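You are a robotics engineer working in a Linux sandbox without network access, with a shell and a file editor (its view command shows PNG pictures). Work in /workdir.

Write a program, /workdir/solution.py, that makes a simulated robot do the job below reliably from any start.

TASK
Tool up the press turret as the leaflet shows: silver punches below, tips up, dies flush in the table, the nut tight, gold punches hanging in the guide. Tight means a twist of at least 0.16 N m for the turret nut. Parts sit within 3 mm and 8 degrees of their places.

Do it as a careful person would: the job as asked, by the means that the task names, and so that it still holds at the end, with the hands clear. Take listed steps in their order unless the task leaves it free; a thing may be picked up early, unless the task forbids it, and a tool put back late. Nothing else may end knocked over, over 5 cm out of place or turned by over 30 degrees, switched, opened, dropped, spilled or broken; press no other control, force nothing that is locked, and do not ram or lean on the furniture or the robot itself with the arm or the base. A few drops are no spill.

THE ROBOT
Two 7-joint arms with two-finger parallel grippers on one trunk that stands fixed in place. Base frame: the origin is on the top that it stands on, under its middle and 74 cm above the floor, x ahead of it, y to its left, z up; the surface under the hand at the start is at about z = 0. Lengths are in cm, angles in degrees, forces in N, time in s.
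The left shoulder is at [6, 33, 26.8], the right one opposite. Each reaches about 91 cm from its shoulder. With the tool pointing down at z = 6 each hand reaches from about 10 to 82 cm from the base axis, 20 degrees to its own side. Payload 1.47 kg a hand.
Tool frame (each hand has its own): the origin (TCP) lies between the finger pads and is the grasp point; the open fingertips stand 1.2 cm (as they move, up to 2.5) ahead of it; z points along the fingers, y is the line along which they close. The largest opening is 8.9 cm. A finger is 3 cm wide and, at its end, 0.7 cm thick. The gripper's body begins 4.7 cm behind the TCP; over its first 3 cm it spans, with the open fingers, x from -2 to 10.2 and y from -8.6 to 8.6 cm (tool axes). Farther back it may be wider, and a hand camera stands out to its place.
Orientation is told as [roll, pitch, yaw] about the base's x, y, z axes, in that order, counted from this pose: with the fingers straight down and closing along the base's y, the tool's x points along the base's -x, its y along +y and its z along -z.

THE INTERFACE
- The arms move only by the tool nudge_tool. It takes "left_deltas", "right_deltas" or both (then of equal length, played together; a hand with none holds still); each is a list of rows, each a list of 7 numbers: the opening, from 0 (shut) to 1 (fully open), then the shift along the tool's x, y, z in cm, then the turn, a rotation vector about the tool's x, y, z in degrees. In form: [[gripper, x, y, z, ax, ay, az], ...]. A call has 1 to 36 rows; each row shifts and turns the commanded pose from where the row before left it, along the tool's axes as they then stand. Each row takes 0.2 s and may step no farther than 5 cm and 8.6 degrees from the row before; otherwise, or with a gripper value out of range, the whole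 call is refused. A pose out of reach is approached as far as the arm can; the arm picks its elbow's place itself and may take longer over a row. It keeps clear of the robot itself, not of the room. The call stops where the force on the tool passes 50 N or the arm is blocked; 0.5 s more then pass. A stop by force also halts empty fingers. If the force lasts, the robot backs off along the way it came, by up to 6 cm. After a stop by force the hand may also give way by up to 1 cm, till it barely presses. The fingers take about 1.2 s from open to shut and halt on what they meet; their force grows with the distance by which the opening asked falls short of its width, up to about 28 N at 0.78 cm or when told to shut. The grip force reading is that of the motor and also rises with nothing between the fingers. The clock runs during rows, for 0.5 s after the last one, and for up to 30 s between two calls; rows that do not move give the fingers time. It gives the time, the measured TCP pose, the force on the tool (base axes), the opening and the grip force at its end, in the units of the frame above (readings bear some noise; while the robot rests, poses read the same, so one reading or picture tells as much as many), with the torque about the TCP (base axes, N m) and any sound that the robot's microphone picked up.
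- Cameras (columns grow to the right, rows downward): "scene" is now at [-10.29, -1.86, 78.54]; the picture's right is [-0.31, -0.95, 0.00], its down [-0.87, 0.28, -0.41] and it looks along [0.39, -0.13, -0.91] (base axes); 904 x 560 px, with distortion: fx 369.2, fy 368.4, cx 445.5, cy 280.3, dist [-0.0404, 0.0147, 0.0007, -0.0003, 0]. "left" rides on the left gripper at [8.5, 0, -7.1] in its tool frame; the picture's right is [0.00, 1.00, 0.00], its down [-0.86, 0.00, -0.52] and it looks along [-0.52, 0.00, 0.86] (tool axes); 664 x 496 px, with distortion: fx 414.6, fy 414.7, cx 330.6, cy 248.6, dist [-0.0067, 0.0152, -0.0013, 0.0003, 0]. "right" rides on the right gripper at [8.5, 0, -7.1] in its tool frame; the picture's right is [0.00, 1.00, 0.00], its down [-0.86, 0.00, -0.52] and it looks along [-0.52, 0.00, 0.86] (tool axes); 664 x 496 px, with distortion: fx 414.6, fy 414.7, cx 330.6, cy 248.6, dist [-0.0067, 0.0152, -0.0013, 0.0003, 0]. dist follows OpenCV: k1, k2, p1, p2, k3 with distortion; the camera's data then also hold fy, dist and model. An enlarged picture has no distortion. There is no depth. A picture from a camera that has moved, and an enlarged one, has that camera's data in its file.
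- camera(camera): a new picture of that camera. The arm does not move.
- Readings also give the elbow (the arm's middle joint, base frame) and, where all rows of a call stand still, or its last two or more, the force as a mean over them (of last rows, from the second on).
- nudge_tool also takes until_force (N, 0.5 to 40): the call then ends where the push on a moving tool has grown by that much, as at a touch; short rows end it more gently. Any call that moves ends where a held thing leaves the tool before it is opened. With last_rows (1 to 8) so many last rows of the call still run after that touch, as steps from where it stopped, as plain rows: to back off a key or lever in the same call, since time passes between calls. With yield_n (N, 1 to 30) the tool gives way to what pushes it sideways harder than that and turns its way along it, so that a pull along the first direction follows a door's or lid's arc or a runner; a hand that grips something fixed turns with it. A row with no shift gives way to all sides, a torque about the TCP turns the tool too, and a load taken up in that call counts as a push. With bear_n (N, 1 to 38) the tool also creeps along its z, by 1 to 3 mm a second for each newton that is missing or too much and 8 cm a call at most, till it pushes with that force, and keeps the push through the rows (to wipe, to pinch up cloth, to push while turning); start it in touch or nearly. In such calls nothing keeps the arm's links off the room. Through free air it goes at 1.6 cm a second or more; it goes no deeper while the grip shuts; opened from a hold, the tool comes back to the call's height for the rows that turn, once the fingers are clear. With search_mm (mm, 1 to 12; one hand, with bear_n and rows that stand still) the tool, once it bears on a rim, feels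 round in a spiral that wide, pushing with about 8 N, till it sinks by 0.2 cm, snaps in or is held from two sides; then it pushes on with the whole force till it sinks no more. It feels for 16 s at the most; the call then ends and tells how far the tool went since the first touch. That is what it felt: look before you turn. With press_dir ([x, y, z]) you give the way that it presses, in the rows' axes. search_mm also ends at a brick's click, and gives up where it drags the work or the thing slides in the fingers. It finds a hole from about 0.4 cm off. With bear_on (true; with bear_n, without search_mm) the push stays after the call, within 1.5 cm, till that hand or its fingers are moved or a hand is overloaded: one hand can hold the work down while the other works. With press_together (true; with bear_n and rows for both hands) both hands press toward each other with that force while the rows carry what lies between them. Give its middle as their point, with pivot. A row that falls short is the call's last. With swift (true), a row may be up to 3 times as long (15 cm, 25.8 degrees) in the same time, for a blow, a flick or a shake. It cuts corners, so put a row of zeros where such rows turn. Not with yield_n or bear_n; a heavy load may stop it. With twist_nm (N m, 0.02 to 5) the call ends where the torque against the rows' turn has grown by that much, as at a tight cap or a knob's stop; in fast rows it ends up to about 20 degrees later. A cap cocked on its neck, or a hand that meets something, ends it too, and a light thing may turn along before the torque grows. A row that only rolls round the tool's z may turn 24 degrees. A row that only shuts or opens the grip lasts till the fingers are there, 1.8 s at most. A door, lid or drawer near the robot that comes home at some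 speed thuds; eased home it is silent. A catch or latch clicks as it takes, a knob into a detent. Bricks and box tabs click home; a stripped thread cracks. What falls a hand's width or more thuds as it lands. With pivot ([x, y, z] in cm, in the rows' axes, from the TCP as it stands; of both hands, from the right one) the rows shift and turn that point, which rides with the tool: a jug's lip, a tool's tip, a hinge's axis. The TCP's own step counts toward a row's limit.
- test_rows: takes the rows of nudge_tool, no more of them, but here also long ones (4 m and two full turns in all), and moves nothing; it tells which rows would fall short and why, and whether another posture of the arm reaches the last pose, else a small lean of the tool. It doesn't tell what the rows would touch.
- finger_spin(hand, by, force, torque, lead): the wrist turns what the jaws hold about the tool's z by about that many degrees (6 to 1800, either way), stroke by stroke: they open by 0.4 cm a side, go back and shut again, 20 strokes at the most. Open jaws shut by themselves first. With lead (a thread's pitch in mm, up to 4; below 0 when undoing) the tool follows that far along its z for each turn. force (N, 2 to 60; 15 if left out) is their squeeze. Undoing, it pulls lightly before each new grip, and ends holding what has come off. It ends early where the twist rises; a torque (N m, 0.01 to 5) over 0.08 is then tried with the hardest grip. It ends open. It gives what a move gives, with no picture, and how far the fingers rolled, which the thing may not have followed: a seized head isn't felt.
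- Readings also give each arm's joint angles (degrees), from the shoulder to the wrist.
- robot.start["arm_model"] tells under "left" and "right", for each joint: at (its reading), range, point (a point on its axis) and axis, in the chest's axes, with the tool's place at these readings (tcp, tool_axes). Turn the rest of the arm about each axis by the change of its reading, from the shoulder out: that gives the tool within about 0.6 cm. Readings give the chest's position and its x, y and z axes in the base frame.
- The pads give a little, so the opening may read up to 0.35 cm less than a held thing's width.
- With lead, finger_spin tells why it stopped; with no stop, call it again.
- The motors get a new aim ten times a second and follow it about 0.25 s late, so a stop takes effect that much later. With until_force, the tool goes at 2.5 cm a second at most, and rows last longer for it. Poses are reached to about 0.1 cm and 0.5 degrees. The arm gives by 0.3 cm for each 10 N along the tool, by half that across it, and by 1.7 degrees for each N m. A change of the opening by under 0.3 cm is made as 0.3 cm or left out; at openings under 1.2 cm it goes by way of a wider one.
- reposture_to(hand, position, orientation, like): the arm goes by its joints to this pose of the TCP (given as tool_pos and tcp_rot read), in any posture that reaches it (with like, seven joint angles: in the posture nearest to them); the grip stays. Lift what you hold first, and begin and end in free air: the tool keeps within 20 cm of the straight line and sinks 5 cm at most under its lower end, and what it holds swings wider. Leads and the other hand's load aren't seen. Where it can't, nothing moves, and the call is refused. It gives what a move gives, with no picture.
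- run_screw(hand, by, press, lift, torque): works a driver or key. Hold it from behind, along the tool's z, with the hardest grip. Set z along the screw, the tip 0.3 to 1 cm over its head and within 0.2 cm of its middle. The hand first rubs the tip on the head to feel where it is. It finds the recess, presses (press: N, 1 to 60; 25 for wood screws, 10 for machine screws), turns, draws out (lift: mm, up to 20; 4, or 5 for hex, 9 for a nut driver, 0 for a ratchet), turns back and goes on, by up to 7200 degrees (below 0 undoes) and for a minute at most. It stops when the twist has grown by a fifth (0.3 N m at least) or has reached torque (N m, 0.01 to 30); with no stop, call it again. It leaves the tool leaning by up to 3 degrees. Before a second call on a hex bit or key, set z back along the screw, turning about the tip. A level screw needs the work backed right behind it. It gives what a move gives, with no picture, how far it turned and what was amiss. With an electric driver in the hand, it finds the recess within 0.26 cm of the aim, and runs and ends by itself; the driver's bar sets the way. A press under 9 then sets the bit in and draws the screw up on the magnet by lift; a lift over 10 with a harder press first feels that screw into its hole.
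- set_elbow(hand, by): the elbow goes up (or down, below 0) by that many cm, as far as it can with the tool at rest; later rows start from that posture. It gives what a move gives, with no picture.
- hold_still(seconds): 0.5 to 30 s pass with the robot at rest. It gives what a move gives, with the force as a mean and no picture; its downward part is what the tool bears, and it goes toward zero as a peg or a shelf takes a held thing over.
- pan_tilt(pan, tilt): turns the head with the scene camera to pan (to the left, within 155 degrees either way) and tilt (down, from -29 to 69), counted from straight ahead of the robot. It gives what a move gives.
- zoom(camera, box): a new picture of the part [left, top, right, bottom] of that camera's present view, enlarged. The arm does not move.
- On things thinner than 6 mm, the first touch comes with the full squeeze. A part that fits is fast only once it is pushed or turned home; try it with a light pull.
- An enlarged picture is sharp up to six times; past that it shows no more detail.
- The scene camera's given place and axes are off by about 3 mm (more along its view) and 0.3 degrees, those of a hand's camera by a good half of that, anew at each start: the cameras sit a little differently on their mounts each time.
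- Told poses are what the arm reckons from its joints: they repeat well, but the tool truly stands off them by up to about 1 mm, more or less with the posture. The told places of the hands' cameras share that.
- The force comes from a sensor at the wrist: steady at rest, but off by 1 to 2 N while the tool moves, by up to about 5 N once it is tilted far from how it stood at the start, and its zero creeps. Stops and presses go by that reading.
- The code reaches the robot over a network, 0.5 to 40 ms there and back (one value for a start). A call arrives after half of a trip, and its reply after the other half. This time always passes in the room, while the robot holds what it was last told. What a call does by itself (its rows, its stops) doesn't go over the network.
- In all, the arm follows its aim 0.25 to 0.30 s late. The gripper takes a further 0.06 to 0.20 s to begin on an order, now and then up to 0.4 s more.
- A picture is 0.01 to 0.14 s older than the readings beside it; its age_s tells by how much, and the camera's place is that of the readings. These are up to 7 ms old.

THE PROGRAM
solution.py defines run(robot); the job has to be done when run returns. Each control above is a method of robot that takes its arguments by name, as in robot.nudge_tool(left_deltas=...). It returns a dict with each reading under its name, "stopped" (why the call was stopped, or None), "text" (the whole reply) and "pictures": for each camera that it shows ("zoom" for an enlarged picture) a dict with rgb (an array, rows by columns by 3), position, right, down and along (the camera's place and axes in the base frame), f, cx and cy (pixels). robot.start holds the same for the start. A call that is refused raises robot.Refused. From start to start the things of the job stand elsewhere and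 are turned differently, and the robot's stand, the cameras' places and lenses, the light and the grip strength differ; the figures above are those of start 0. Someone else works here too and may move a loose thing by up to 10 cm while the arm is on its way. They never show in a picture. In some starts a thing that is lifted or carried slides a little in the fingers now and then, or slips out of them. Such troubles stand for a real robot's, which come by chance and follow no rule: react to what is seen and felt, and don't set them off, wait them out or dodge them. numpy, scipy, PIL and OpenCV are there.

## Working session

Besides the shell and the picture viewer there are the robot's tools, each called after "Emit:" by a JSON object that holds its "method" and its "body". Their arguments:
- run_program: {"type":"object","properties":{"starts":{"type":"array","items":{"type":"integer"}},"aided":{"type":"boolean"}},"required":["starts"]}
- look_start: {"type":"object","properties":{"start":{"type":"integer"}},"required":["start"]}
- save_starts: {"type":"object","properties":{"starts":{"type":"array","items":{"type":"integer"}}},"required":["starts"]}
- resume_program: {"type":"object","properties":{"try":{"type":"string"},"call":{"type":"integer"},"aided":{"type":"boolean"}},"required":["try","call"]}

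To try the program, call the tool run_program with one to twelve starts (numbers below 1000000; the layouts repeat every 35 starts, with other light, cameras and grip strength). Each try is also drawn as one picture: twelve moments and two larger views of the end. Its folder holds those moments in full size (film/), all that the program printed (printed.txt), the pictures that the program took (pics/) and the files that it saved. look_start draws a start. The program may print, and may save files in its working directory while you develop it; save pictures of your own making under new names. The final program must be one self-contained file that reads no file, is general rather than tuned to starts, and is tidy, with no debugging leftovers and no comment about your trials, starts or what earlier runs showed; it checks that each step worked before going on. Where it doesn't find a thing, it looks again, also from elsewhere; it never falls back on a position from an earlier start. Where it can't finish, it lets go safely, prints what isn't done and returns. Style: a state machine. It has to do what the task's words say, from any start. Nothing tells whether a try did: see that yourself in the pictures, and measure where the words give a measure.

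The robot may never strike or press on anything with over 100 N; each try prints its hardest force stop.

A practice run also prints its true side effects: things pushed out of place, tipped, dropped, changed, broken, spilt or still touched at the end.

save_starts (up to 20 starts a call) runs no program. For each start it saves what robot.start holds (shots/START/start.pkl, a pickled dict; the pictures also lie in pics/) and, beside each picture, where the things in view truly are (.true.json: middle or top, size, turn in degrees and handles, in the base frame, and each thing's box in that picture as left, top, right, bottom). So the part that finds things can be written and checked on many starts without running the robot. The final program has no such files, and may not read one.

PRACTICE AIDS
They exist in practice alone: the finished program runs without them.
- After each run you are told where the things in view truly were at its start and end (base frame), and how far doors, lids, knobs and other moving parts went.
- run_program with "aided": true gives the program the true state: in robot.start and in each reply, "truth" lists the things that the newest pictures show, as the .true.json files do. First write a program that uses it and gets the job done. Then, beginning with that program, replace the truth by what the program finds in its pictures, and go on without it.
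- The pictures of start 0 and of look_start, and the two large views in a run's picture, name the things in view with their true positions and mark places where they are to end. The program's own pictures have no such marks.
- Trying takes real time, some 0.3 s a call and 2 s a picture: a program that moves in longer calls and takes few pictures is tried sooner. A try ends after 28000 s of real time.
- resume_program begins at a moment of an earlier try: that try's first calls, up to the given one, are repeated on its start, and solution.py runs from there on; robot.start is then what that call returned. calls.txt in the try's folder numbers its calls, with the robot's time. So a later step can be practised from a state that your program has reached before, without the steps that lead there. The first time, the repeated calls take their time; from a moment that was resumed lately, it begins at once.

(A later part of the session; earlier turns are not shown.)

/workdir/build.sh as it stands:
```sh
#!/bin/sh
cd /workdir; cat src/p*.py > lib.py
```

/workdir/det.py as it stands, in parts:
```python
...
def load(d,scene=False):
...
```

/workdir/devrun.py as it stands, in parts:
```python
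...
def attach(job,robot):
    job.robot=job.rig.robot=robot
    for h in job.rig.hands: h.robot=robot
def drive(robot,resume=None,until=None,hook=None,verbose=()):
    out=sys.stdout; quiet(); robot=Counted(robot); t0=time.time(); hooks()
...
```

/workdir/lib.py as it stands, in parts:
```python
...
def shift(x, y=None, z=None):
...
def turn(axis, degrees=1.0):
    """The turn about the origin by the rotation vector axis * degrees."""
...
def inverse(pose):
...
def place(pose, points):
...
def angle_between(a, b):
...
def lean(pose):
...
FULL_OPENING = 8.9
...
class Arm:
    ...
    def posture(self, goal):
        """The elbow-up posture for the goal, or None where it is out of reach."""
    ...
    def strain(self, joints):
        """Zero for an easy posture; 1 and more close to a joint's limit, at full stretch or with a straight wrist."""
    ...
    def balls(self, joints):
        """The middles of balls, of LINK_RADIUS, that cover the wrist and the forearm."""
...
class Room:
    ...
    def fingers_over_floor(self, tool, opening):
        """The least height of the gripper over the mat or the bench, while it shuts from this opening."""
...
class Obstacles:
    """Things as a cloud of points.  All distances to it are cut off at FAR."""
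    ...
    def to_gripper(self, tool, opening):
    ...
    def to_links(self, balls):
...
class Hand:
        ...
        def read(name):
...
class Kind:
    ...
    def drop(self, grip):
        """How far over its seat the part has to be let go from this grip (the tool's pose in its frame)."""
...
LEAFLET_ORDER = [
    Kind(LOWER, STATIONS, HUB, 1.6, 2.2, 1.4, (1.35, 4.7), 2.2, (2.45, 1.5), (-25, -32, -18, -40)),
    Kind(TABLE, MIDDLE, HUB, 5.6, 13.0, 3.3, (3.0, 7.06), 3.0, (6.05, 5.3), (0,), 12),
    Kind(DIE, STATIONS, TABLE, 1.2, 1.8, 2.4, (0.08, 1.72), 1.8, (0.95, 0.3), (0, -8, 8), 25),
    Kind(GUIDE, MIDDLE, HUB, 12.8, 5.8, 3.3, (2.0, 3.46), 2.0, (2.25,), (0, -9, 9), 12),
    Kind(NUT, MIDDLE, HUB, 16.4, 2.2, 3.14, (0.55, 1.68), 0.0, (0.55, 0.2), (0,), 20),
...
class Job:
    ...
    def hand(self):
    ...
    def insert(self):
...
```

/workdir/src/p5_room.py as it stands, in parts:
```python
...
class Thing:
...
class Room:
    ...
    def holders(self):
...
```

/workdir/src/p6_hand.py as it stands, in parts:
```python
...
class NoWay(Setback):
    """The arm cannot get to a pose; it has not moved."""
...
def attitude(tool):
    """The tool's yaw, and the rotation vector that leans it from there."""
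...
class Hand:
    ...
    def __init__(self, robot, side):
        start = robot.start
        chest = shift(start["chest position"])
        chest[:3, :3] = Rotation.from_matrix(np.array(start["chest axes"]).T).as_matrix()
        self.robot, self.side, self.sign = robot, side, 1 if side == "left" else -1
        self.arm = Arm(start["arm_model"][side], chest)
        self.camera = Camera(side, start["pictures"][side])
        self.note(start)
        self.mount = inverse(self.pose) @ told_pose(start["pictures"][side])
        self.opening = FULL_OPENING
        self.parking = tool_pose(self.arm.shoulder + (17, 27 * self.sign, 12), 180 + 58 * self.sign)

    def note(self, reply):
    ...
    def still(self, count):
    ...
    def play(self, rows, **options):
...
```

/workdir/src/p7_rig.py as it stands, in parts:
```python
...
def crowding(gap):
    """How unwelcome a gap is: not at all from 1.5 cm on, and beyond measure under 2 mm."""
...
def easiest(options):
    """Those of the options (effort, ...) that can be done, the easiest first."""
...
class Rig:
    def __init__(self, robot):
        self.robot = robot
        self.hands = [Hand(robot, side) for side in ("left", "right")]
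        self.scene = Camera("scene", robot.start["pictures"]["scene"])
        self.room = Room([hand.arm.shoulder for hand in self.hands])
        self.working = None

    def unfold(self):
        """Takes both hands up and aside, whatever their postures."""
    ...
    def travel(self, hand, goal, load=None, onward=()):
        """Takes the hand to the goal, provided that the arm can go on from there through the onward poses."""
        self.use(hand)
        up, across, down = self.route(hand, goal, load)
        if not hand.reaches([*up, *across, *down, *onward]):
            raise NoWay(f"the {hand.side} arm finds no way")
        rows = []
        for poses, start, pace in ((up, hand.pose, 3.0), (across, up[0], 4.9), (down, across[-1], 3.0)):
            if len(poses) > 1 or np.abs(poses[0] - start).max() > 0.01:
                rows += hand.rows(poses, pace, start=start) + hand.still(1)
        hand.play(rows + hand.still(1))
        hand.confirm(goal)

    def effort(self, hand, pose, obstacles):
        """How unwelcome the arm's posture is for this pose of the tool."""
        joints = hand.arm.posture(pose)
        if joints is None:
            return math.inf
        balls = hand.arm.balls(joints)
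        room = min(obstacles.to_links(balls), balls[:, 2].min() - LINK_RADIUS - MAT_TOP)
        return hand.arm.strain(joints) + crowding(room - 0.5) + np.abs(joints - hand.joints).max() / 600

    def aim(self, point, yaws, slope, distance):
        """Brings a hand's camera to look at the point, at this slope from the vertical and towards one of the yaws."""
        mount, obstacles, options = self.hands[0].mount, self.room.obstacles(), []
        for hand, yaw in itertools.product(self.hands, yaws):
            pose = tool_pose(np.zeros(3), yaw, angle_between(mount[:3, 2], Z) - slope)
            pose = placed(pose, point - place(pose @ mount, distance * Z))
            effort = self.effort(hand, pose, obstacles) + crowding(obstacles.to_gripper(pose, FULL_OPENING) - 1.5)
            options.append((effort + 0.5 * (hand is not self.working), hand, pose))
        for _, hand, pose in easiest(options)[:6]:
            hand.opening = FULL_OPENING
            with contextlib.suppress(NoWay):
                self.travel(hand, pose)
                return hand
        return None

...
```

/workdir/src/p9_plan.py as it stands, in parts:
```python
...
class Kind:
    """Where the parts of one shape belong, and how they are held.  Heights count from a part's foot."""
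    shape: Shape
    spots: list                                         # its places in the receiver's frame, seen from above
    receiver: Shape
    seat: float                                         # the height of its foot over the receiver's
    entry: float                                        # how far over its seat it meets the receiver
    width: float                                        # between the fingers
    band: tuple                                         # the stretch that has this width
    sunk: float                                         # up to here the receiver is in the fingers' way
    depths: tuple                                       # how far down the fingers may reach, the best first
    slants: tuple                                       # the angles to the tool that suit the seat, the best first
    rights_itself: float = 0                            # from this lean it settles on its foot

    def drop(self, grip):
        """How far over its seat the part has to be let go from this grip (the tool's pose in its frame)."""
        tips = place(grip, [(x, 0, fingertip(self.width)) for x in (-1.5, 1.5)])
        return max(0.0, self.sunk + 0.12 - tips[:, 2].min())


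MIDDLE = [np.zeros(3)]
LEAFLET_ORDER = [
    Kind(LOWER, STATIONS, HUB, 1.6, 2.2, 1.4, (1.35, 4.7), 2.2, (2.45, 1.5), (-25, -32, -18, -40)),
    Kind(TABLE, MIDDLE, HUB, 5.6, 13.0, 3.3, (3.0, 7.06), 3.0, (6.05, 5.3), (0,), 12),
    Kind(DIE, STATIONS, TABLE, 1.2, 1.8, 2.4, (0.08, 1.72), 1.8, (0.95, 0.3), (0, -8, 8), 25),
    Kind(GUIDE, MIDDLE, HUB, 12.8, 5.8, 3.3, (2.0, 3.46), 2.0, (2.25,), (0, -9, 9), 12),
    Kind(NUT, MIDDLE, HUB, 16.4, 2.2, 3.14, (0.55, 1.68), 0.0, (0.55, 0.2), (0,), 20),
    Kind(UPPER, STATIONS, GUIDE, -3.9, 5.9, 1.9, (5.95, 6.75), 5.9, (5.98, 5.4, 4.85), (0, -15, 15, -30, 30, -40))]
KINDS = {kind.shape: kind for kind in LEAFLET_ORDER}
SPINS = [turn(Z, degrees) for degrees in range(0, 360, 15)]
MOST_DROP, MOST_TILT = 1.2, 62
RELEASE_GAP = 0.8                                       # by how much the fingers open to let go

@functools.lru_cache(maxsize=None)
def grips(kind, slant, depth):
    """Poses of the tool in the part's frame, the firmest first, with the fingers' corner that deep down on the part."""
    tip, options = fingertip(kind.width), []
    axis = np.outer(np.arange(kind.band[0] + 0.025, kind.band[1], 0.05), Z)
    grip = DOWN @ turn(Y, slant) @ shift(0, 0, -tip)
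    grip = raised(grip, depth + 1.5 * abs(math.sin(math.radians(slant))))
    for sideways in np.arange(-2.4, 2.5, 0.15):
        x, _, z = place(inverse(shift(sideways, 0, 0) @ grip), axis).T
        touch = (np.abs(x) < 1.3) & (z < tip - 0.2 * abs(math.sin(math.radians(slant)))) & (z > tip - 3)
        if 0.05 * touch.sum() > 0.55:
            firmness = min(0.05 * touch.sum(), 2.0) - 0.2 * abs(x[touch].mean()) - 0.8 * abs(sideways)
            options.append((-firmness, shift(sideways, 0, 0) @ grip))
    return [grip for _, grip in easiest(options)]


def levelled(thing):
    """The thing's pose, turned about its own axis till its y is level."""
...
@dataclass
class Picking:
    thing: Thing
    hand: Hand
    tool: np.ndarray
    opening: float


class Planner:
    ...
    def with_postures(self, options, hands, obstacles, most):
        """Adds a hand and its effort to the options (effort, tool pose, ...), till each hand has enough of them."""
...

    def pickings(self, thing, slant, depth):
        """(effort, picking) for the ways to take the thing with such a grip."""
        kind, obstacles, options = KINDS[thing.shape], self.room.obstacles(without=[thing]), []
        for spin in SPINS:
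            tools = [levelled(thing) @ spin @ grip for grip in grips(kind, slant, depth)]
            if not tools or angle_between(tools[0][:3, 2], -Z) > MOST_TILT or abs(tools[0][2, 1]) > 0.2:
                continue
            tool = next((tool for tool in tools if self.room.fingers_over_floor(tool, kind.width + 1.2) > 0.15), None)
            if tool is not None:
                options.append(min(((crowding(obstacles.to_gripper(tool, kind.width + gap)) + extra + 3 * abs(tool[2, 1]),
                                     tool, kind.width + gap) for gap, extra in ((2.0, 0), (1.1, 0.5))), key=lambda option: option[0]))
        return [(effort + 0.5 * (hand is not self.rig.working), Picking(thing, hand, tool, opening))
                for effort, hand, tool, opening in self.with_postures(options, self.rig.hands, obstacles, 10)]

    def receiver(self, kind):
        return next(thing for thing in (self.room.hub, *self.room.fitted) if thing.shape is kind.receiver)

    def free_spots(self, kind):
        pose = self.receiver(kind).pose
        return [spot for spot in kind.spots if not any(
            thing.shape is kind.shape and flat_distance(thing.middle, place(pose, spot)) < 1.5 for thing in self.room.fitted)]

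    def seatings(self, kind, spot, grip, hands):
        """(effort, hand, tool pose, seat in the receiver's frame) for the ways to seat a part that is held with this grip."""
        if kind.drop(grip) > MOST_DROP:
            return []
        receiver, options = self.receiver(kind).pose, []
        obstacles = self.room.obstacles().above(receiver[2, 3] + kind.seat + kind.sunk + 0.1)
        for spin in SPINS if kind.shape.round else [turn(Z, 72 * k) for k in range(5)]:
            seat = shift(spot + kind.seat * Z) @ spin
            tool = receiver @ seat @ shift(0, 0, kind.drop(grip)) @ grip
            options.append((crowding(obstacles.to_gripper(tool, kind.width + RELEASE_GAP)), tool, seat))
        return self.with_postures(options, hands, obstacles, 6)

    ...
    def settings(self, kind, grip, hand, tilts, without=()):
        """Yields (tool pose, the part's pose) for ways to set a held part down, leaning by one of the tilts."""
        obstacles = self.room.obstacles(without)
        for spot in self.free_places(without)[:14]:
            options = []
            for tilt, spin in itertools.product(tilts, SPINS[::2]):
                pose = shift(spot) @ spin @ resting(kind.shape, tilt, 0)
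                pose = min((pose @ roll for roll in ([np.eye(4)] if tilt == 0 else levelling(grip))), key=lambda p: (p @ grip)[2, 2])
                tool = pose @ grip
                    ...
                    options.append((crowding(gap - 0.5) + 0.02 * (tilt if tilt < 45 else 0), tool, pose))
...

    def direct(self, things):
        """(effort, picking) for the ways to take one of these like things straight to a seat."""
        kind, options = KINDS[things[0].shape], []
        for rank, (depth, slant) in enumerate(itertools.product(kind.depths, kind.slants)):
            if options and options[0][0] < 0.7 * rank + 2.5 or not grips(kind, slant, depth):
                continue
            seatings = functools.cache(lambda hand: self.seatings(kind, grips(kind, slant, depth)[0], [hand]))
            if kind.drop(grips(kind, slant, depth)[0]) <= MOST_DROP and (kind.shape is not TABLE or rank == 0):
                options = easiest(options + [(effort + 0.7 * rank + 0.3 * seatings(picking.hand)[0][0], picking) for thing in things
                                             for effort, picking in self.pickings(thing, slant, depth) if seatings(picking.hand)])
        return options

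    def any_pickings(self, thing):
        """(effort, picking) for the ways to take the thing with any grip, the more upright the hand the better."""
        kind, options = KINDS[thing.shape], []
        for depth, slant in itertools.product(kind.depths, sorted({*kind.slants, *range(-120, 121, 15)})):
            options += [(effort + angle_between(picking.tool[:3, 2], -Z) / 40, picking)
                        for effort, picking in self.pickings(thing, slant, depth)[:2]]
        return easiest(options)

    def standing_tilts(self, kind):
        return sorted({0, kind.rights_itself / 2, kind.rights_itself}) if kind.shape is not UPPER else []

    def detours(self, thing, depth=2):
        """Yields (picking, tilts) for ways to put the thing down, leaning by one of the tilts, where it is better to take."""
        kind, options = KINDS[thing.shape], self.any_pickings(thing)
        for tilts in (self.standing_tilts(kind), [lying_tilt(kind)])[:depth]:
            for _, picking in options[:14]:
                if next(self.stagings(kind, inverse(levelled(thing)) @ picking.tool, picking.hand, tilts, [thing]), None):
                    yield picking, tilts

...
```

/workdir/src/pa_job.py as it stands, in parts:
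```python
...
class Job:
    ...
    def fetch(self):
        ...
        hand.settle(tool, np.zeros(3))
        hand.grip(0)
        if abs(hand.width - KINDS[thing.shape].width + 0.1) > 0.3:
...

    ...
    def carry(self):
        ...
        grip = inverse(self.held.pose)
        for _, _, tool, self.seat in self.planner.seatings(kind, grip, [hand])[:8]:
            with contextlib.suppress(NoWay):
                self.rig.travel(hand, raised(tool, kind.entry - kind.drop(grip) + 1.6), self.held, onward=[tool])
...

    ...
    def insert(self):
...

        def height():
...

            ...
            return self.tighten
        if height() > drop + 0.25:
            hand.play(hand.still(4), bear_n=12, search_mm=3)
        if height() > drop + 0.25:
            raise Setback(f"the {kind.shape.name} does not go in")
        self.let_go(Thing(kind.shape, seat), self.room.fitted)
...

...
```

```bash
cd /workdir && mkdir -p bak/src_03 && cp src/* bak/src_03/ && python3 - <<'EOF'
s=open('src/p9_plan.py').read()
a=s.index("    depths: tuple"); b=s.index("    rights_itself")
s=s[:a]+"    holds: list                                         # the grips that suit the seat, the best first: see `grips`\n"+s[b:]
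a=s.index("LEAFLET_ORDER = ["); b=s.index("KINDS = ")
s=s[:a]+'''LEAFLET_ORDER = [
    Kind(LOWER, STATIONS, HUB, 1.6, 2.2, 1.4, (1.35, 4.7), 2.2,
         [(-25, 2.5, 0), (-32, 2.5, 0), (-18, 2.7, -0.45), (12, 3.5, 0.45), (-40, 2.5, 0), (-40, 1.5, 0), (-32, 1.5, 0)]),
    Kind(TABLE, MIDDLE, HUB, 5.6, 13.0, 3.3, (3.0, 7.06), 6.1, [(0, 5.7, 0)], 12),
    Kind(DIE, STATIONS, TABLE, 1.2, 1.8, 2.4, (0.08, 1.72), 1.8,
         [(-6, 0.85, 0), (6, 0.85, 0), (0, 0.95, -0.45), (0, 0.95, 0.45), (-15, 0.8, 0), (15, 0.8, 0)], 25),
    Kind(GUIDE, MIDDLE, HUB, 12.8, 5.8, 3.3, (2.0, 3.46), 2.0, [(0, 2.25, 0), (-9, 2.25, 0), (9, 2.25, 0)], 12),
    Kind(NUT, MIDDLE, HUB, 16.4, 2.2, 3.14, (0.55, 1.68), 0.0, [(0, 0.55, 0), (0, 0.2, 0)], 20),
    Kind(UPPER, STATIONS, GUIDE, -3.9, 5.9, 1.9, (5.95, 6.75), 5.9,
         [(0, 5.7, 0), (-15, 5.4, 0), (15, 5.4, 0), (-30, 4.85, 0), (30, 4.85, 0), (-40, 4.85, 0)])]
'''+s[b:]
s=s.replace("SPINS = [turn(Z, degrees) for degrees in range(0, 360, 15)]","SPINS = [turn(Z, 7.5 * k) for k in range(48)]")
s=s.replace('''def grips(kind, slant, depth):
    """Poses of the tool in the part's frame, the firmest first, with the fingers' corner that deep down on the part."""''','''def grips(kind, slant, depth, offset=0):
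    """Poses of the tool in the part's frame, the best first.

    The tool stands at this slant to the part, its fingers reach down to this height, and their tips' middle lies about
    this far off the part's axis.
    """''')
s=s.replace("- 0.8 * abs(sideways)","- 0.8 * abs(sideways - offset)")
s=s.replace('''class Picking:
    thing: Thing
    hand: Hand
    tool: np.ndarray
    opening: float
''','''class Picking:
    thing: Thing
    hand: Hand
    tool: np.ndarray
    grip: np.ndarray                                    # the tool's pose in the part's frame
    opening: float
''')
a=s.index("    def pickings("); b=s.index("    def receiver(")
s=s[:a]+'''    def pickings(self, thing, hold, hands):
        """(effort, picking) for the ways to take the thing with such a hold."""
        kind, obstacles, options = KINDS[thing.shape], self.room.obstacles(without=[thing]), []
        for spin in SPINS[::2] if grips(kind, *hold) else ():
            pose = levelled(thing) @ spin
            tool = pose @ grips(kind, *hold)[0]
            if angle_between(tool[:3, 2], -Z) > MOST_TILT or abs(tool[2, 1]) > 0.2:
                continue
            grip = next((grip for grip in grips(kind, *hold) if self.room.fingers_over_floor(pose @ grip, kind.width + 1.2) > 0.15), None)
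            if grip is not None:
                effort, opening = min((crowding(obstacles.to_gripper(pose @ grip, kind.width + gap)) + extra, kind.width + gap)
                                      for gap, extra in ((2.0, 0), (1.1, 0.5)))
                options.append((effort + 3 * abs(tool[2, 1]), pose @ grip, grip, opening))
        return [(effort + 0.5 * (hand is not self.rig.working), Picking(thing, hand, *rest))
                for effort, hand, *rest in self.with_postures(options, hands, obstacles, 5)]

'''+s[b:]
s=s.replace('''        pose = self.receiver(kind).pose
        return [spot for spot in kind.spots if not any(
''','''        """Those near the robot come first, as not every hand and grip gets there."""
        pose = self.receiver(kind).pose
        return [spot for spot in sorted(kind.spots, key=lambda spot: place(pose, spot)[0]) if not any(
''')
s=s.replace("for tilt, spin in itertools.product(tilts, SPINS[::2]):","for tilt, spin in itertools.product(tilts, SPINS[::4]):")
a=s.index("    def direct("); b=s.index("    def standing_tilts(")
s=s[:a]+'''    def direct(self, things):
        """(effort, picking) for the ways to take one of these like things straight to a seat."""
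        kind, options = KINDS[things[0].shape], []
        for spot in self.free_spots(kind):
            known = {}

            def seating(hand, grip):
                if (hand, id(grip)) not in known:
                    known[hand, id(grip)] = min((option[0] for option in self.seatings(kind, spot, grip, hand)), default=math.inf)
                return known[hand, id(grip)]

            for rank, hold in enumerate(kind.holds):
                if options and options[0][0] < 0.5 * rank + 2.5:
                    break
                hands = [hand for hand in self.rig.hands if seating(hand, grips(kind, *hold)[0]) < math.inf]
                options = easiest(options + [(effort + 0.5 * rank + seating(picking.hand, picking.grip), picking) for thing in things
                                             for effort, picking in (self.pickings(thing, hold, hands) if hands else ())])
            if options:
                break
        return options

    def any_pickings(self, thing):
        """(effort, picking) for the ways to take the thing with any grip, the more upright the hand the better."""
        kind, options = KINDS[thing.shape], []
        for slant, depth in itertools.product(range(-120, 121, 15), (kind.holds[0][1], kind.band[0] + 0.1)):
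            options += [(effort + angle_between(picking.tool[:3, 2], -Z) / 40, picking)
                        for effort, picking in self.pickings(thing, (slant, depth), self.rig.hands)[:2]]
        return easiest(options)

'''+s[b:]
s=s.replace("def seatings(self, kind, spot, grip, hands):","def seatings(self, kind, spot, grip, hand):").replace("return self.with_postures(options, hands, obstacles, 6)","return self.with_postures(options, [hand], obstacles, 6)")
s=s.replace("inverse(levelled(thing)) @ picking.tool, picking.hand","picking.grip, picking.hand")
open('src/p9_plan.py','w').write(s)

s=open('src/p7_rig.py').read()
s=s.replace('''        balls = hand.arm.balls(joints)
        room = min(obstacles.to_links(balls), balls[:, 2].min() - LINK_RADIUS - MAT_TOP)
        return hand.arm.strain(joints) + crowding(room - 0.5) + np.abs(joints - hand.joints).max() / 600
''','''        balls = hand.arm.balls(joints)
        room = min(obstacles.to_links(balls), balls[:, 2].min() - LINK_RADIUS - MAT_TOP)
        cramped = max(0.0, 2 - self.own_parts.to_links(balls)) ** 2 / 4
        return hand.arm.strain(joints) + crowding(room - 0.5) + cramped + np.abs(joints - hand.joints).max() / 600
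''')
s=s.replace('''        self.working = None

    def unfold''','''        self.own_parts = Obstacles(self.room.robot_parts)
        self.working = None

    def unfold''')
open('src/p7_rig.py','w').write(s)
EOF
grep -n "robot=\|robot_parts" src/*.py
```

```text
src/p5_room.py:21:        self.robot_parts = [Thing(PEDESTAL, shift(x, y, 0), 0.8) for x, y, _ in shoulders] + [Thing(MAST, np.eye(4), 0.8)]
src/p5_room.py:39:    def obstacles(self, without=(), robot=True):
src/p5_room.py:41:        things += self.robot_parts if robot else []
src/p7_rig.py:28:        self.own_parts = Obstacles(self.room.robot_parts)
src/p7_rig.py:52:        obstacles = self.room.obstacles(robot=False)
src/p8_find.py:132:    for thing in (room.hub, *room.loose, *room.holders(), *room.robot_parts):
```

```bash
cd /workdir && python3 - <<'EOF'
s=open('src/p5_room.py').read()
s=s.replace('''    def obstacles(self, without=(), robot=True):
        things = [self.hub, self.leaflet, *self.holders(), *self.heaps, *self.loose, *self.fitted]
        things += self.robot_parts if robot else []
''','''    def obstacles(self, without=()):
        things = [self.hub, self.leaflet, *self.holders(), *self.heaps, *self.loose, *self.fitted]
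''')
open('src/p5_room.py','w').write(s)
s=open('src/p7_rig.py').read()
s=s.replace("self.room.obstacles(robot=False)","self.room.obstacles()")
s=s.replace('''        cramped = max(0.0, 2 - self.own_parts.to_links(balls)) ** 2 / 4
''','''        cramped = max(0.0, 2 - self.own_parts.to_links(balls)) ** 2 / 4 + crowding(self.own_parts.to_gripper(pose, 4.0))
''')
s=s.replace('''        joints = hand.arm.posture(pose)
        if joints is None:
            return math.inf
''','''        joints = hand.arm.posture(pose)
        if joints is None or any(np.abs(pose - other)[:3].max(axis=0) @ (3, 3, 3, 0.5) < 1.5 for other in hand.barred):
            return math.inf
''')
s=s.replace('''            raise NoWay(f"the {hand.side} arm finds no way")''','''            hand.barred.append([goal, *onward][-1])
            raise NoWay(f"the {hand.side} arm finds no way")''')
s=s.replace('''hand.grip(''','''hand.grip(''')
open('src/p7_rig.py','w').write(s)
s=open('src/p6_hand.py').read()
s=s.replace('''        self.opening = FULL_OPENING
        self.parking''','''        self.opening = FULL_OPENING
        self.barred = []                                # poses that the arm has turned out not to reach
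        self.parking''')
open('src/p6_hand.py','w').write(s)
s=open('src/pa_job.py').read()
s=s.replace('''        for _, _, tool, self.seat in self.planner.seatings(kind, grip, [hand])[:8]:
''','''        for _, _, tool, self.seat in (option for spot in self.planner.free_spots(kind)
                                      for option in self.planner.seatings(kind, spot, grip, hand)[:3]):
''')
s=s.replace('''        if height() > drop + 0.25:
            hand.play(hand.still(4), bear_n=12, search_mm=3)
        if height() > drop + 0.25:
''','''        if height() > max(drop + 0.25, min(0.7, kind.entry - 1)):
            hand.play(hand.still(4), bear_n=12, search_mm=3)
        if height() > max(drop + 0.25, min(0.7, kind.entry - 1)):
''')
open('src/pa_job.py','w').write(s)
s=open('devrun.py').read()
s=s.replace('''    for h in job.rig.hands: h.robot=robot
''','''    for h in job.rig.hands: h.robot=robot; h.__dict__.setdefault('barred',[])
    job.rig.own_parts=Obstacles(job.room.robot_parts)
''')
open('devrun.py','w').write(s)
EOF
./build.sh; cat > t20.py <<'EOF'
from devrun import *
job,name,n=pickle.load(open('runs/017_start1/state_0111.pkl','rb')); attach(job,None)
P=job.planner; room=job.room
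dy=float(sys.argv[1])
for t in (room.hub,room.mat,room.leaflet,*room.loose,*room.heaps): t.pose=shift(0,dy,0)@t.pose
for kind in LEAFLET_ORDER:
    for k in range(len(kind.spots)):
        t0=time.time()
        things=[t for t in room.loose if t.shape is kind.shape]
        o=P.direct(things)
        if not o:
            print(kind.shape.name,'no direct',things[0].middle,round(lean(things[0].pose)),time.time()-t0); 
            th=things[0]; room.loose.remove(th); room.fitted.append(Thing(kind.shape,P.receiver(kind).pose@shift(P.free_spots(kind)[0]+kind.seat*Z),0.05)); continue
        e,p=o[0]; grip=p.grip
        room.loose.remove(p.thing)
        s=next(s for spot in P.free_spots(kind) if (s:=P.seatings(kind,spot,grip,p.hand)))
        print(kind.shape.name,p.thing.middle,'lean %.0f'%lean(p.thing.pose),p.hand.side,'e %.1f'%e,'grip',grip[:3,3],'slant %.0f'%angle_between(grip[:3,2],-Z),'drop %.2f'%kind.drop(grip),'seat e %.1f'%s[0][0],s[0][3][:3,3],'yaw %.0f'%attitude(s[0][2])[0],'t %.1f'%(time.time()-t0))
        job.rig.working=p.hand
        room.fitted.append(Thing(kind.shape,P.receiver(kind).pose@s[0][3],0.05))
EOF
python3 t20.py 0 & python3 t20.py 30 > tmp/o30.txt; wait; cat tmp/o30.txt
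```

```text
lower punch [36.83 12.81  4.3 ] lean 0 left e 3.5 grip [-1.23  0.    5.55] slant 18 drop 0.00 seat e 1.7 [ 1.15 -3.55  1.6 ] yaw 0 t 1.6
lower punch [34.3  -9.07  4.32] lean 0 right e 1.2 grip [-0.91  0.    5.41] slant 25 drop 0.00 seat e 0.7 [-3.02 -2.19  1.6 ] yaw -52 t 0.5
lower punch [31.29  5.35  4.31] lean 0 left e 1.7 grip [-0.91  0.    5.41] slant 25 drop 0.00 seat e 0.9 [3.73 0.   1.6 ] yaw 90 t 0.5
lower punch [33.6  -1.57  4.31] lean 0 right e 1.2 grip [-0.91  0.    5.41] slant 25 drop 0.00 seat e 0.7 [-3.02  2.19  1.6 ] yaw -127 t 0.3
lower punch [20.83 18.54  4.26] lean 0 right e 0.9 grip [-0.91  0.    5.41] slant 25 drop 0.00 seat e 0.8 [1.15 3.55 1.6 ] yaw 165 t 0.3
die table [ 37.29 -26.47   4.44] lean 0 right e 2.6 grip [-0.    0.    8.18] slant 0 drop 0.52 seat e 2.5 [0.  0.  5.6] yaw -162 t 0.1
die [41.62 -3.68  1.74] lean 1 left e 1.4 grip [-0.26  0.    3.51] slant 6 drop 1.07 seat e 0.5 [3.73 0.   1.2 ] yaw 18 t 0.3
die [18.92 12.24  1.74] lean 1 right e 1.0 grip [-0.26  0.    3.51] slant 6 drop 1.07 seat e 0.4 [ 1.15 -3.55  1.2 ] yaw -57 t 0.3
die [25.42  6.05  1.77] lean 0 left e 2.3 grip [-0.26  0.    3.51] slant 6 drop 1.07 seat e 0.6 [1.15 3.55 1.2 ] yaw 93 t 0.2
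die [43.76 -8.34  1.41] lean 28 left e 6.6 grip [-0.2   0.    3.62] slant 15 drop 1.12 seat e 1.1 [-3.02 -2.19  1.2 ] yaw -124 t 0.6
die no direct [ 43.74 -13.61   1.4 ] 29 0.4880526065826416
punch guide [ 37.26 -40.17   2.68] lean 0 right e 1.0 grip [-0.    0.    4.73] slant 0 drop 0.00 seat e 0.4 [ 0.   0.  12.8] yaw -162 t 0.2
nut [ 38.4  -12.97   1.77] lean 0 right e 0.1 grip [-0.    0.    3.03] slant 0 drop 0.00 seat e 0.1 [ 0.   0.  16.4] yaw -127 t 0.2
upper punch [ 33.89 -16.98   4.21] lean 0 right e 0.5 grip [-0.    0.    8.22] slant 0 drop 0.32 seat e 0.4 [ 3.73  0.   -3.9 ] yaw -162 t 1.4
upper punch [ 25.09 -24.67   4.25] lean 0 left e 2.0 grip [-0.    0.    8.22] slant 0 drop 0.32 seat e 0.8 [ 1.15 -3.55 -3.9 ] yaw 123 t 1.1
upper punch [ 20.8  -25.04   4.24] lean 0 left e 1.7 grip [-0.65  0.    8.22] slant 15 drop 0.62 seat e 0.8 [ 1.15  3.55 -3.9 ] yaw 93 t 1.8
upper punch [ 28.47 -40.93   4.26] lean 0 left e 1.9 grip [-0.65  0.    8.22] slant 15 drop 0.62 seat e 0.7 [-3.02 -2.19 -3.9 ] yaw -124 t 1.1
upper punch [ 19.06 -36.27   4.2 ] lean 0 left e 2.4 grip [-1.26  0.    7.78] slant 30 drop 1.17 seat e 0.5 [-3.02  2.19 -3.9 ] yaw 161 t 1.3
lower punch [34.3  20.93  4.32] lean 0 right e 1.6 grip [-0.91  0.    5.41] slant 25 drop 0.00 seat e 1.5 [ 1.15 -3.55  1.6 ] yaw 23 t 1.0
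lower punch [33.6  28.43  4.31] lean 0 right e 3.9 grip [-1.23  0.    5.55] slant 18 drop 0.00 seat e 2.7 [-3.02 -2.19  1.6 ] yaw -90 t 1.1
lower punch [36.83 42.81  4.3 ] lean 0 left e 1.6 grip [-0.91  0.    5.41] slant 25 drop 0.00 seat e 0.9 [3.73 0.   1.6 ] yaw 90 t 0.7
lower punch [31.29 35.35  4.31] lean 0 left e 1.4 grip [-0.91  0.    5.41] slant 25 drop 0.00 seat e 1.2 [-3.02  2.19  1.6 ] yaw -127 t 0.4
lower punch [20.83 48.54  4.26] lean 0 left e 1.5 grip [-0.91  0.    5.41] slant 25 drop 0.00 seat e 1.1 [1.15 3.55 1.6 ] yaw 165 t 0.4
die table [37.29  3.53  4.44] lean 0 right e 3.1 grip [-0.    0.    8.18] slant 0 drop 0.52 seat e 2.6 [0.  0.  5.6] yaw -90 t 0.1
die [41.62 26.32  1.74] lean 1 right e 0.6 grip [-0.26  0.    3.51] slant 6 drop 1.07 seat e 0.5 [ 1.15 -3.55  1.2 ] yaw 15 t 0.9
die [25.42 36.05  1.77] lean 0 right e 3.1 grip [0.26 0.   3.51] slant 6 drop 1.07 seat e 0.4 [-3.02 -2.19  1.2 ] yaw 128 t 1.3
die [43.76 21.66  1.41] lean 28 right e 6.2 grip [-0.2   0.    3.62] slant 15 drop 1.12 seat e 0.8 [3.73 0.   1.2 ] yaw 90 t 2.6
die [18.92 42.24  1.74] lean 1 left e 15.4 grip [-0.2   0.    3.62] slant 15 drop 1.12 seat e 1.2 [-3.02  2.19  1.2 ] yaw -127 t 2.5
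die no direct [43.74 16.39  1.4 ] 29 0.448685884475708
punch guide [ 37.26 -10.17   2.68] lean 0 left e 1.0 grip [-0.    0.    4.73] slant 0 drop 0.00 seat e 0.7 [ 0.   0.  12.8] yaw 126 t 0.1
nut [38.4  17.03  1.77] lean 0 left e 0.7 grip [-0.    0.    3.03] slant 0 drop 0.00 seat e 0.3 [ 0.   0.  16.4] yaw -90 t 0.2
upper punch [ 28.47 -10.93   4.26] lean 0 right e 1.1 grip [-0.    0.    8.22] slant 0 drop 0.32 seat e 0.6 [ 1.15  3.55 -3.9 ] yaw -159 t 0.6
upper punch [20.8   4.96  4.24] lean 0 right e 0.8 grip [-0.    0.    8.22] slant 0 drop 0.32 seat e 0.7 [ 3.73  0.   -3.9 ] yaw 126 t 0.5
upper punch [33.89 13.02  4.21] lean 0 right e 0.7 grip [-0.    0.    8.22] slant 0 drop 0.32 seat e 0.5 [-3.02  2.19 -3.9 ] yaw -91 t 0.4
upper punch [25.09  5.33  4.25] lean 0 right e 0.7 grip [-0.    0.    8.22] slant 0 drop 0.32 seat e 0.5 [ 1.15 -3.55 -3.9 ] yaw -129 t 0.3
upper punch [19.06 -6.27  4.2 ] lean 0 right e 0.8 grip [-0.    0.    8.22] slant 0 drop 0.32 seat e 0.7 [-3.02 -2.19 -3.9 ] yaw 164 t 0.2
```

```bash
cd /workdir && cat > solution.py <<'EOF'
import sys; sys.path.insert(0,'/workdir')
from devrun import *
def run(robot): drive(robot,resume='/workdir/runs/017_start1/state_0111.pkl',verbose=('tighten',))
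EOF
```

```text
(no output)
```

Emit:
{"method": "resume_program", "body": {"try": "017_start1", "call": 111}}

```text
start 1: the program ran to its end; ended at 1091 s after 493 calls; force stops 0; side effects: none; picture: runs/020_start1/film.png
truly, at the start (base frame, cm): die table middle [37.4, -26.5, 4.4], turned -90.0 degrees; punch guide middle [37.4, -40.2, 2.6], turned -90.0 degrees; lower punch middle [34.4, -9.1, 4.2], turned 5.0 degrees; turret die middle [43.8, -13.7, 1.4], turned -59.0 degrees; upper punch middle [25.2, -24.7, 4.2], turned 155.0 degrees; lower punch middle [33.7, -1.6, 4.2], turned -142.0 degrees; turret die middle [25.5, 6.0, 1.7], turned -38.0 degrees; upper punch middle [19.2, -36.3, 4.2], turned 101.0 degrees; lower punch middle [31.4, 5.3, 4.2], turned 77.0 degrees; turret die middle [19.0, 12.2, 1.7], turned -175.0 degrees; upper punch middle [20.9, -25.1, 4.2], turned 171.0 degrees; lower punch middle [36.9, 12.8, 4.2], turned -108.0 degrees; turret die middle [41.7, -3.7, 1.7], turned -11.0 degrees; upper punch middle [34.0, -17.0, 4.2], turned 89.0 degrees; lower punch middle [20.9, 18.5, 4.2], turned 63.0 degrees; turret die middle [43.9, -8.4, 1.4], turned -25.0 degrees
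truly, at the end (base frame, cm): die table middle [25.5, -13.0, 10.2], turned 127.0 degrees; punch guide middle [25.5, -13.0, 15.6], turned 54.0 degrees; turret die middle [29.1, -14.1, 8.7], turned 39.0 degrees; upper punch middle [23.3, -10.0, 13.4], turned 53.0 degrees; lower punch middle [29.1, -14.1, 5.8], turned -109.0 degrees; turret die middle [25.6, -16.7, 8.7], turned 21.0 degrees; upper punch middle [29.0, -14.0, 13.4], turned 57.0 degrees; lower punch middle [25.5, -16.7, 5.8], turned -59.0 degrees; turret die middle [23.3, -10.0, 8.7], turned -31.0 degrees; upper punch middle [25.5, -16.6, 13.4], turned 121.0 degrees; lower punch middle [22.0, -14.2, 5.8], turned 17.0 degrees; turret die middle [22.1, -14.2, 8.7], turned -126.0 degrees; upper punch middle [21.9, -14.2, 13.4], turned 131.0 degrees; lower punch middle [27.7, -10.0, 5.8], turned -178.0 degrees; turret die middle [27.7, -9.9, 8.7], turned -143.0 degrees; upper punch middle [27.6, -10.0, 13.4], turned -9.0 degrees
left: {} setbacks 0 real 2046
```

```bash
cd /workdir
grep -n "== \[" runs/020_start1/log.txt | awk '{print $2,$3,$4,$5,$6,$7,$8}' | sed -n '26,75p' | tr '\n' ';'; echo; awk '/fetch/{c++} c==6||c==7' runs/020_start1/log.txt | cut -c1-210
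```

```text
[247] t=409 real=478 carry lower punch left;[249] t=412 real=484 insert lower punch left;[257] t=424 real=511 check left  ;[258] t=424 real=512 choose left  ;[258] t=424 real=512 fetch left  ;[272] t=439 real=532 carry die table left;[274] t=445 real=541 insert die table left;[283] t=460 real=581 check left  ;[284] t=460 real=582 choose left  ;[284] t=460 real=582 fetch left  ;[298] t=478 real=606 carry die left ;[300] t=484 real=616 insert die left ;[306] t=492 real=636 check left  ;[307] t=492 real=636 choose left  ;[307] t=492 real=637 fetch left  ;[321] t=518 real=670 carry die right ;[323] t=525 real=681 insert die right ;[331] t=535 real=709 check right  ;[332] t=535 real=710 choose right  ;[332] t=535 real=710 fetch right  ;[347] t=563 real=750 carry die left ;[349] t=568 real=761 insert die left ;[354] t=575 real=785 check left  ;[355] t=575 real=785 choose left  ;[355] t=575 real=786 fetch left  ;[366] t=590 real=806 carry die left ;[369] t=600 real=823 insert die left ;[378] t=618 real=920 check left  ;[379] t=618 real=921 choose left  ;[379] t=618 real=922 fetch left  ;[391] t=639 real=945 set_aside die left ;[405] t=664 real=987 choose left  ;[405] t=664 real=987 fetch left  ;[417] t=679 real=1013 carry die left ;[419] t=682 real=1021 insert die left ;[427] t=691 real=1043 check left  ;[428] t=691 real=1044 choose left  ;[428] t=691 real=1044 fetch left  ;[440] t=710 real=1070 carry punch guide right;[442] t=716 real=1080 insert punch guide right;[451] t=730 real=1117 check right  ;[452] t=730 real=1118 choose right  ;[452] t=730 real=1118 fetch right  ;[463] t=743 real=1141 carry nut right ;[465] t=747 real=1147 insert nut right ;[471] t=754 real=1166 tighten nut right ;[476] t=914 real=1696 check right  ;[477] t=914 real=1697 choose right  ;[477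] t=914 real=1698 fetch right  ;[487] t=927 real=1719 carry upper punch right;
== [234] t=391 real=456 fetch  left
      fit sight lower punch: [33.59 -1.56  0.8 ] lean 0.0 yaw -0.0 score 0.62/0.86 moved [-0.01  0.01 -0.  ] [ 0.04 -0.02 -0.  ]
      settle [241] at [34.12 -2.22 11.68] err [-0.07  0.03  0.07] F [-0.2  0.2 -0.1] T [-0.02 -0.02  0.  ] w 3.35 
      feel [242] at [34.19 -2.21  6.18] err [ 0.    0.05 -0.03] F [-0.2  0.2  0. ] T [-0.03 -0.03 -0.01] w 3.35 
      settle [245] at [34.2  -2.24  6.22] err [0.01 0.02 0.01] F [-0.3  0.1  0. ] T [-0.01 -0.03 -0.02] w 3.35 
      grip [246] at [34.22 -2.26  6.29] err  F [-0.4 -0.2  0.1] T [ 0.01 -0.04 -0.02] w 1.4 
== [247] t=409 real=478 carry lower punch left
== [249] t=412 real=484 insert lower punch left
      fit line_up lower punch: [ 28.96 -14.03   6.23] lean 0.8 yaw 164.9 score 0.57/0.81 moved [-0.01 -0.01  0.04] [-0.73  0.23  0.01]
      fit line_up hub: [ 25.36 -12.94   0.91] lean 0.0 yaw -90.1 score 0.52/0.00 moved [-0.02  0.01  0.11] [-0.    0.   -0.11]
      settle [254] at [ 29.84 -14.42  10.62] err [ 0.04 -0.02  0.05] F [-0.5 -0.2 -0.7] T [ 0.02 -0.07 -0.03] w 1.4 
      feel [255] at [ 29.74 -14.45   7.89] err [-0.06 -0.05  0.07] F [-0.4 -0.1 -0.4] T [ 0.   -0.07 -0.02] w 1.4 
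      grip [256] at [ 29.79 -14.46   7.9 ] err  F [-0.4 -0.1  0.2] T [ 0.   -0.07 -0.02] w 2.21 
== [257] t=424 real=511 check  left
      fit check lower punch: [ 28.92 -14.1    2.35] lean 0.2 yaw 164.9 score 0.40/0.81 moved [ 0.01 -0.01 -0.17] [0.17 0.08 0.  ]
== [258] t=424 real=512 choose  left
     plan die table [ 37.29 -26.47   4.44] left yaw 180 lean 0 5.3 None
== [258] t=424 real=512 fetch  left
      fit sight die table: [ 37.32 -26.45   0.81] lean 0.1 yaw 53.9 score 0.72/0.00 moved [-0.02  0.03  0.01] [0.14 0.04 0.15]
      settle [265] at [ 37.32 -26.47  14.38] err [-0.01 -0.01 -0.  ] F [ 0.  -0.1 -0.7] T [-0.01  0.02  0.  ] w 5.28 
      feel [266] at [ 37.32 -26.43   9.03] err [-0.01  0.03  0.05] F [ 0.  -0.1 -0.7] T [0.01 0.01 0.  ] w 5.28 
      settle [270] at [ 37.31 -26.47   9.01] err [-0.02 -0.01  0.03] F [ 0.1  0.1 -0.5] T [-0.02  0.03  0.  ] w 5.28 
      grip [271] at [ 37.28 -26.47   9.04] err  F [ 0.7 -0.6 -0.6] T [-0.1   0.02  0.01] w 3.28 
== [272] t=439 real=532 carry die table left
== [274] t=445 real=541 insert die table left
      fit line_up die table: [ 25.33 -12.87  21.14] lean 0.4 yaw -89.4 score 0.71/0.00 moved [-0.02  0.07  0.03] [0.02 0.38 0.19]
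      settle [279] at [ 25.43 -13.02  28.01] err [ 0.04 -0.03  0.01] F [ 0.1 -0.1 -6.2] T [ 0.    0.03 -0.02] w 3.28 
      feel [280] at [ 25.44 -12.99  15.58] err [ 0.05 -0.   -0.02] F [-3.2 -0.4 -5.6] T [-0.02  0.11 -0.02] w 3.28 
      feel [281] at [ 25.44 -13.01  15.07] err [ 0.05 -0.02 -0.03] F [-0.7 -0.2 -5.7] T [0.05 0.06 0.01] w 3.28 
      grip [282] at [ 25.43 -13.02  15.05] err  F [ 0.1  0.  -0.6] T [-0.01  0.   -0.02] w 4.03 
== [283] t=460 real=581 check  left
      fit check die table: [ 25.41 -12.96   6.68] lean 0.1 yaw -90.1 score 0.62/0.00 moved [ 0.02 -0.01  0.28] [ 0.    0.12 -0.12]
== [284] t=460 real=582 choose  left
     plan die [41.62 -3.68  1.74] left yaw 128 lean 7 4.4 None
```

View /workdir/runs/020_start1/film.png

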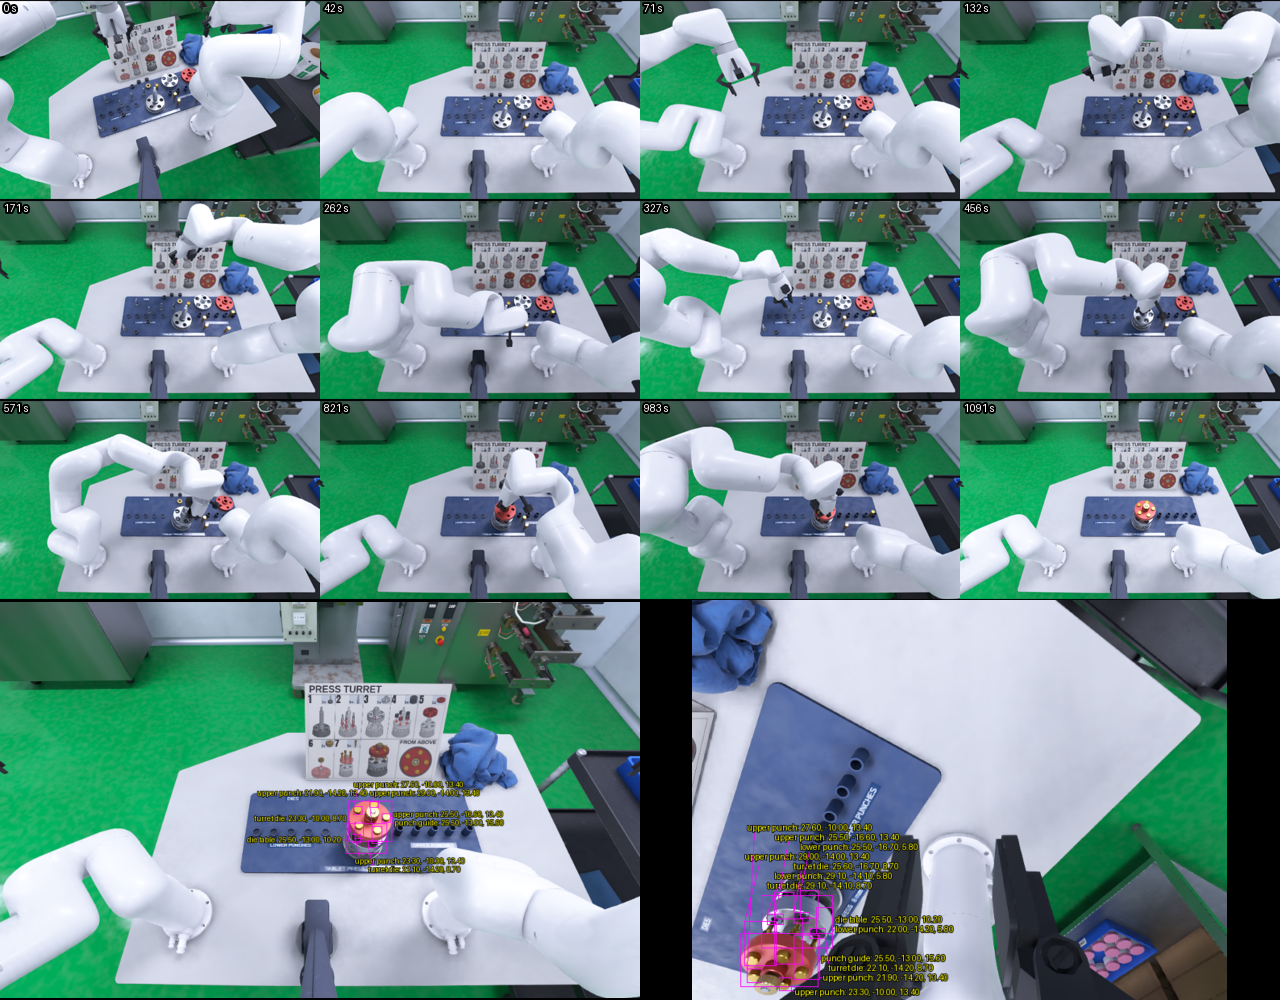

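```bash
cd /workdir && awk '/== \[465\]/,/== \[487\]/' runs/020_start1/log.txt | grep -v "joint angles\|elbow\|chest\|head pan\|^left_\|^clock" | cut -c1-420
```

```text
== [465] t=747 real=1147 insert nut right
      fit line_up nut: [ 25.31 -12.91  21.08] lean 1.1 yaw -90.0 score 0.55/0.61 moved [-0.05  0.12  0.12] [-0.83 -0.29 -0.  ]
      settle [470] at [ 25.49 -13.07  22.69] err [ 0.04  0.05 -0.03] F [-0.6 -0.2 -1.7] T [ 0.03 -0.09 -0.02] w 3.17 
   [471] nudge_tool: ["stopped in row 13 (right hand): the force on the tool changed by as much as was asked; the commanded pose now lies on the row's line, as far along as the tool got"]
      feel [471] at [ 25.55 -13.06  21.57] err [0.1  0.06 1.6 ] F [-0.4 -0.4 -0.2] T [ 0.07 -0.15 -0.01] w 3.17 stopped in row 13 (right hand): the force on the tool changed by as much as was asked; the commanded pose now lies on the row's line, as far along as the tool got
== [471] t=754 real=1166 tighten nut right
   [472] finger_spin: ['fingers rolled: 1130.0']
right_tool_pos: [25.44, -13.02, 21.07]
right_tcp_rot: [1.1, -0.3, 39.5]
right_contact_force: [-0.6, 0.2, -1.0]
right_mean force: [0.02, 0.04, -1.18]
right_ft_torque: [-0.01, -0.08, -0.01]
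right_width: 4.81
right_finger_force: 0.1
fingers rolled: 1130.0
strokes: 7
   [473] finger_spin: ['fingers rolled: 920.0']
right_tool_pos: [25.43, -13.02, 20.66]
right_tcp_rot: [0.9, 0.2, 18.7]
right_contact_force: [-0.4, 0.1, -0.9]
right_mean force: [-0.24, -0.09, -1.09]
right_ft_torque: [0.0, -0.05, -0.01]
right_width: 4.52
right_finger_force: 0.0
fingers rolled: 920.0
strokes: 6
   [474] finger_spin: ['fingers rolled: 123.0', 'stopped: the twist at the wrist rose to the torque asked for']
right_tool_pos: [25.52, -13.01, 20.59]
right_tcp_rot: [-0.3, -0.7, 117.3]
right_contact_force: [-0.5, -0.1, -0.9]
right_mean force: [-0.33, -0.02, -0.94]
right_ft_torque: [0.01, -0.07, -0.01]
right_width: 4.52
right_finger_force: 0.0
fingers rolled: 123.0
strokes: 3
stopped: the twist at the wrist rose to the torque asked for
right_tool_pos: [25.52, -13.01, 20.59]
right_tcp_rot: [-0.3, -0.7, 117.3]
right_contact_force: [-0.4, 0.0, -1.0]
right_mean force: [-0.44, -0.03, -1.0]
right_ft_torque: [0.01, -0.06, -0.02]
right_width: 3.93
right_finger_force: 0.1
right joints allow a turn about the tool's z of: [120.0, -350.0]
      grip [475] at [ 25.52 -13.01  20.59] err  F [-0.4  0.  -1. ] T [ 0.01 -0.06 -0.02] w 3.93 
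right_tool_pos: [25.52, -13.04, 26.63]
right_tcp_rot: [-0.3, -0.7, 117.3]
right_contact_force: [-0.5, -0.2, -1.1]
right_ft_torque: [0.03, -0.08, -0.01]
right_width: 3.93
right_finger_force: 0.2
right joints allow a turn about the tool's z of: [120.0, -360.0]
== [476] t=914 real=1696 check  right
      fit check nut: [ 25.46 -13.06  17.61] lean 0.6 yaw -90.0 score 0.50/0.79 moved [ 0.07 -0.12  0.41] [0.48 0.32 0.  ]
== [477] t=914 real=1697 choose  right
     plan upper punch [ 33.89 -16.98   4.21] right yaw 155 lean 0 3.9 None
== [477] t=914 real=1698 fetch  right
      fit sight upper punch: [ 33.9  -16.97   0.8 ] lean 0.1 yaw -0.0 score 0.67/0.57 moved [0.01 0.01 0.  ] [ 0.06 -0.06 -0.  ]
      settle [481] at [ 33.92 -16.94  14.43] err [0.02 0.01 0.01] F [-0.5 -0.2 -0.8] T [ 0.03 -0.06 -0.01] w 3.93 
      feel [482] at [ 33.93 -16.9    8.96] err [ 0.03  0.07 -0.06] F [-0.6 -0.1 -0.8] T [ 0.01 -0.09 -0.01] w 3.93 
      settle [485] at [ 33.92 -16.96   9.07] err [0.02 0.01 0.05] F [-0.4 -0.1 -0.9] T [ 0.   -0.07 -0.01] w 3.93 
      grip [486] at [ 33.91 -16.96   9.07] err  F [-0.4 -0.1 -0.9] T [ 0.02 -0.08 -0.01] w 1.87 
== [487] t=927 real=1719 carry upper punch right
```

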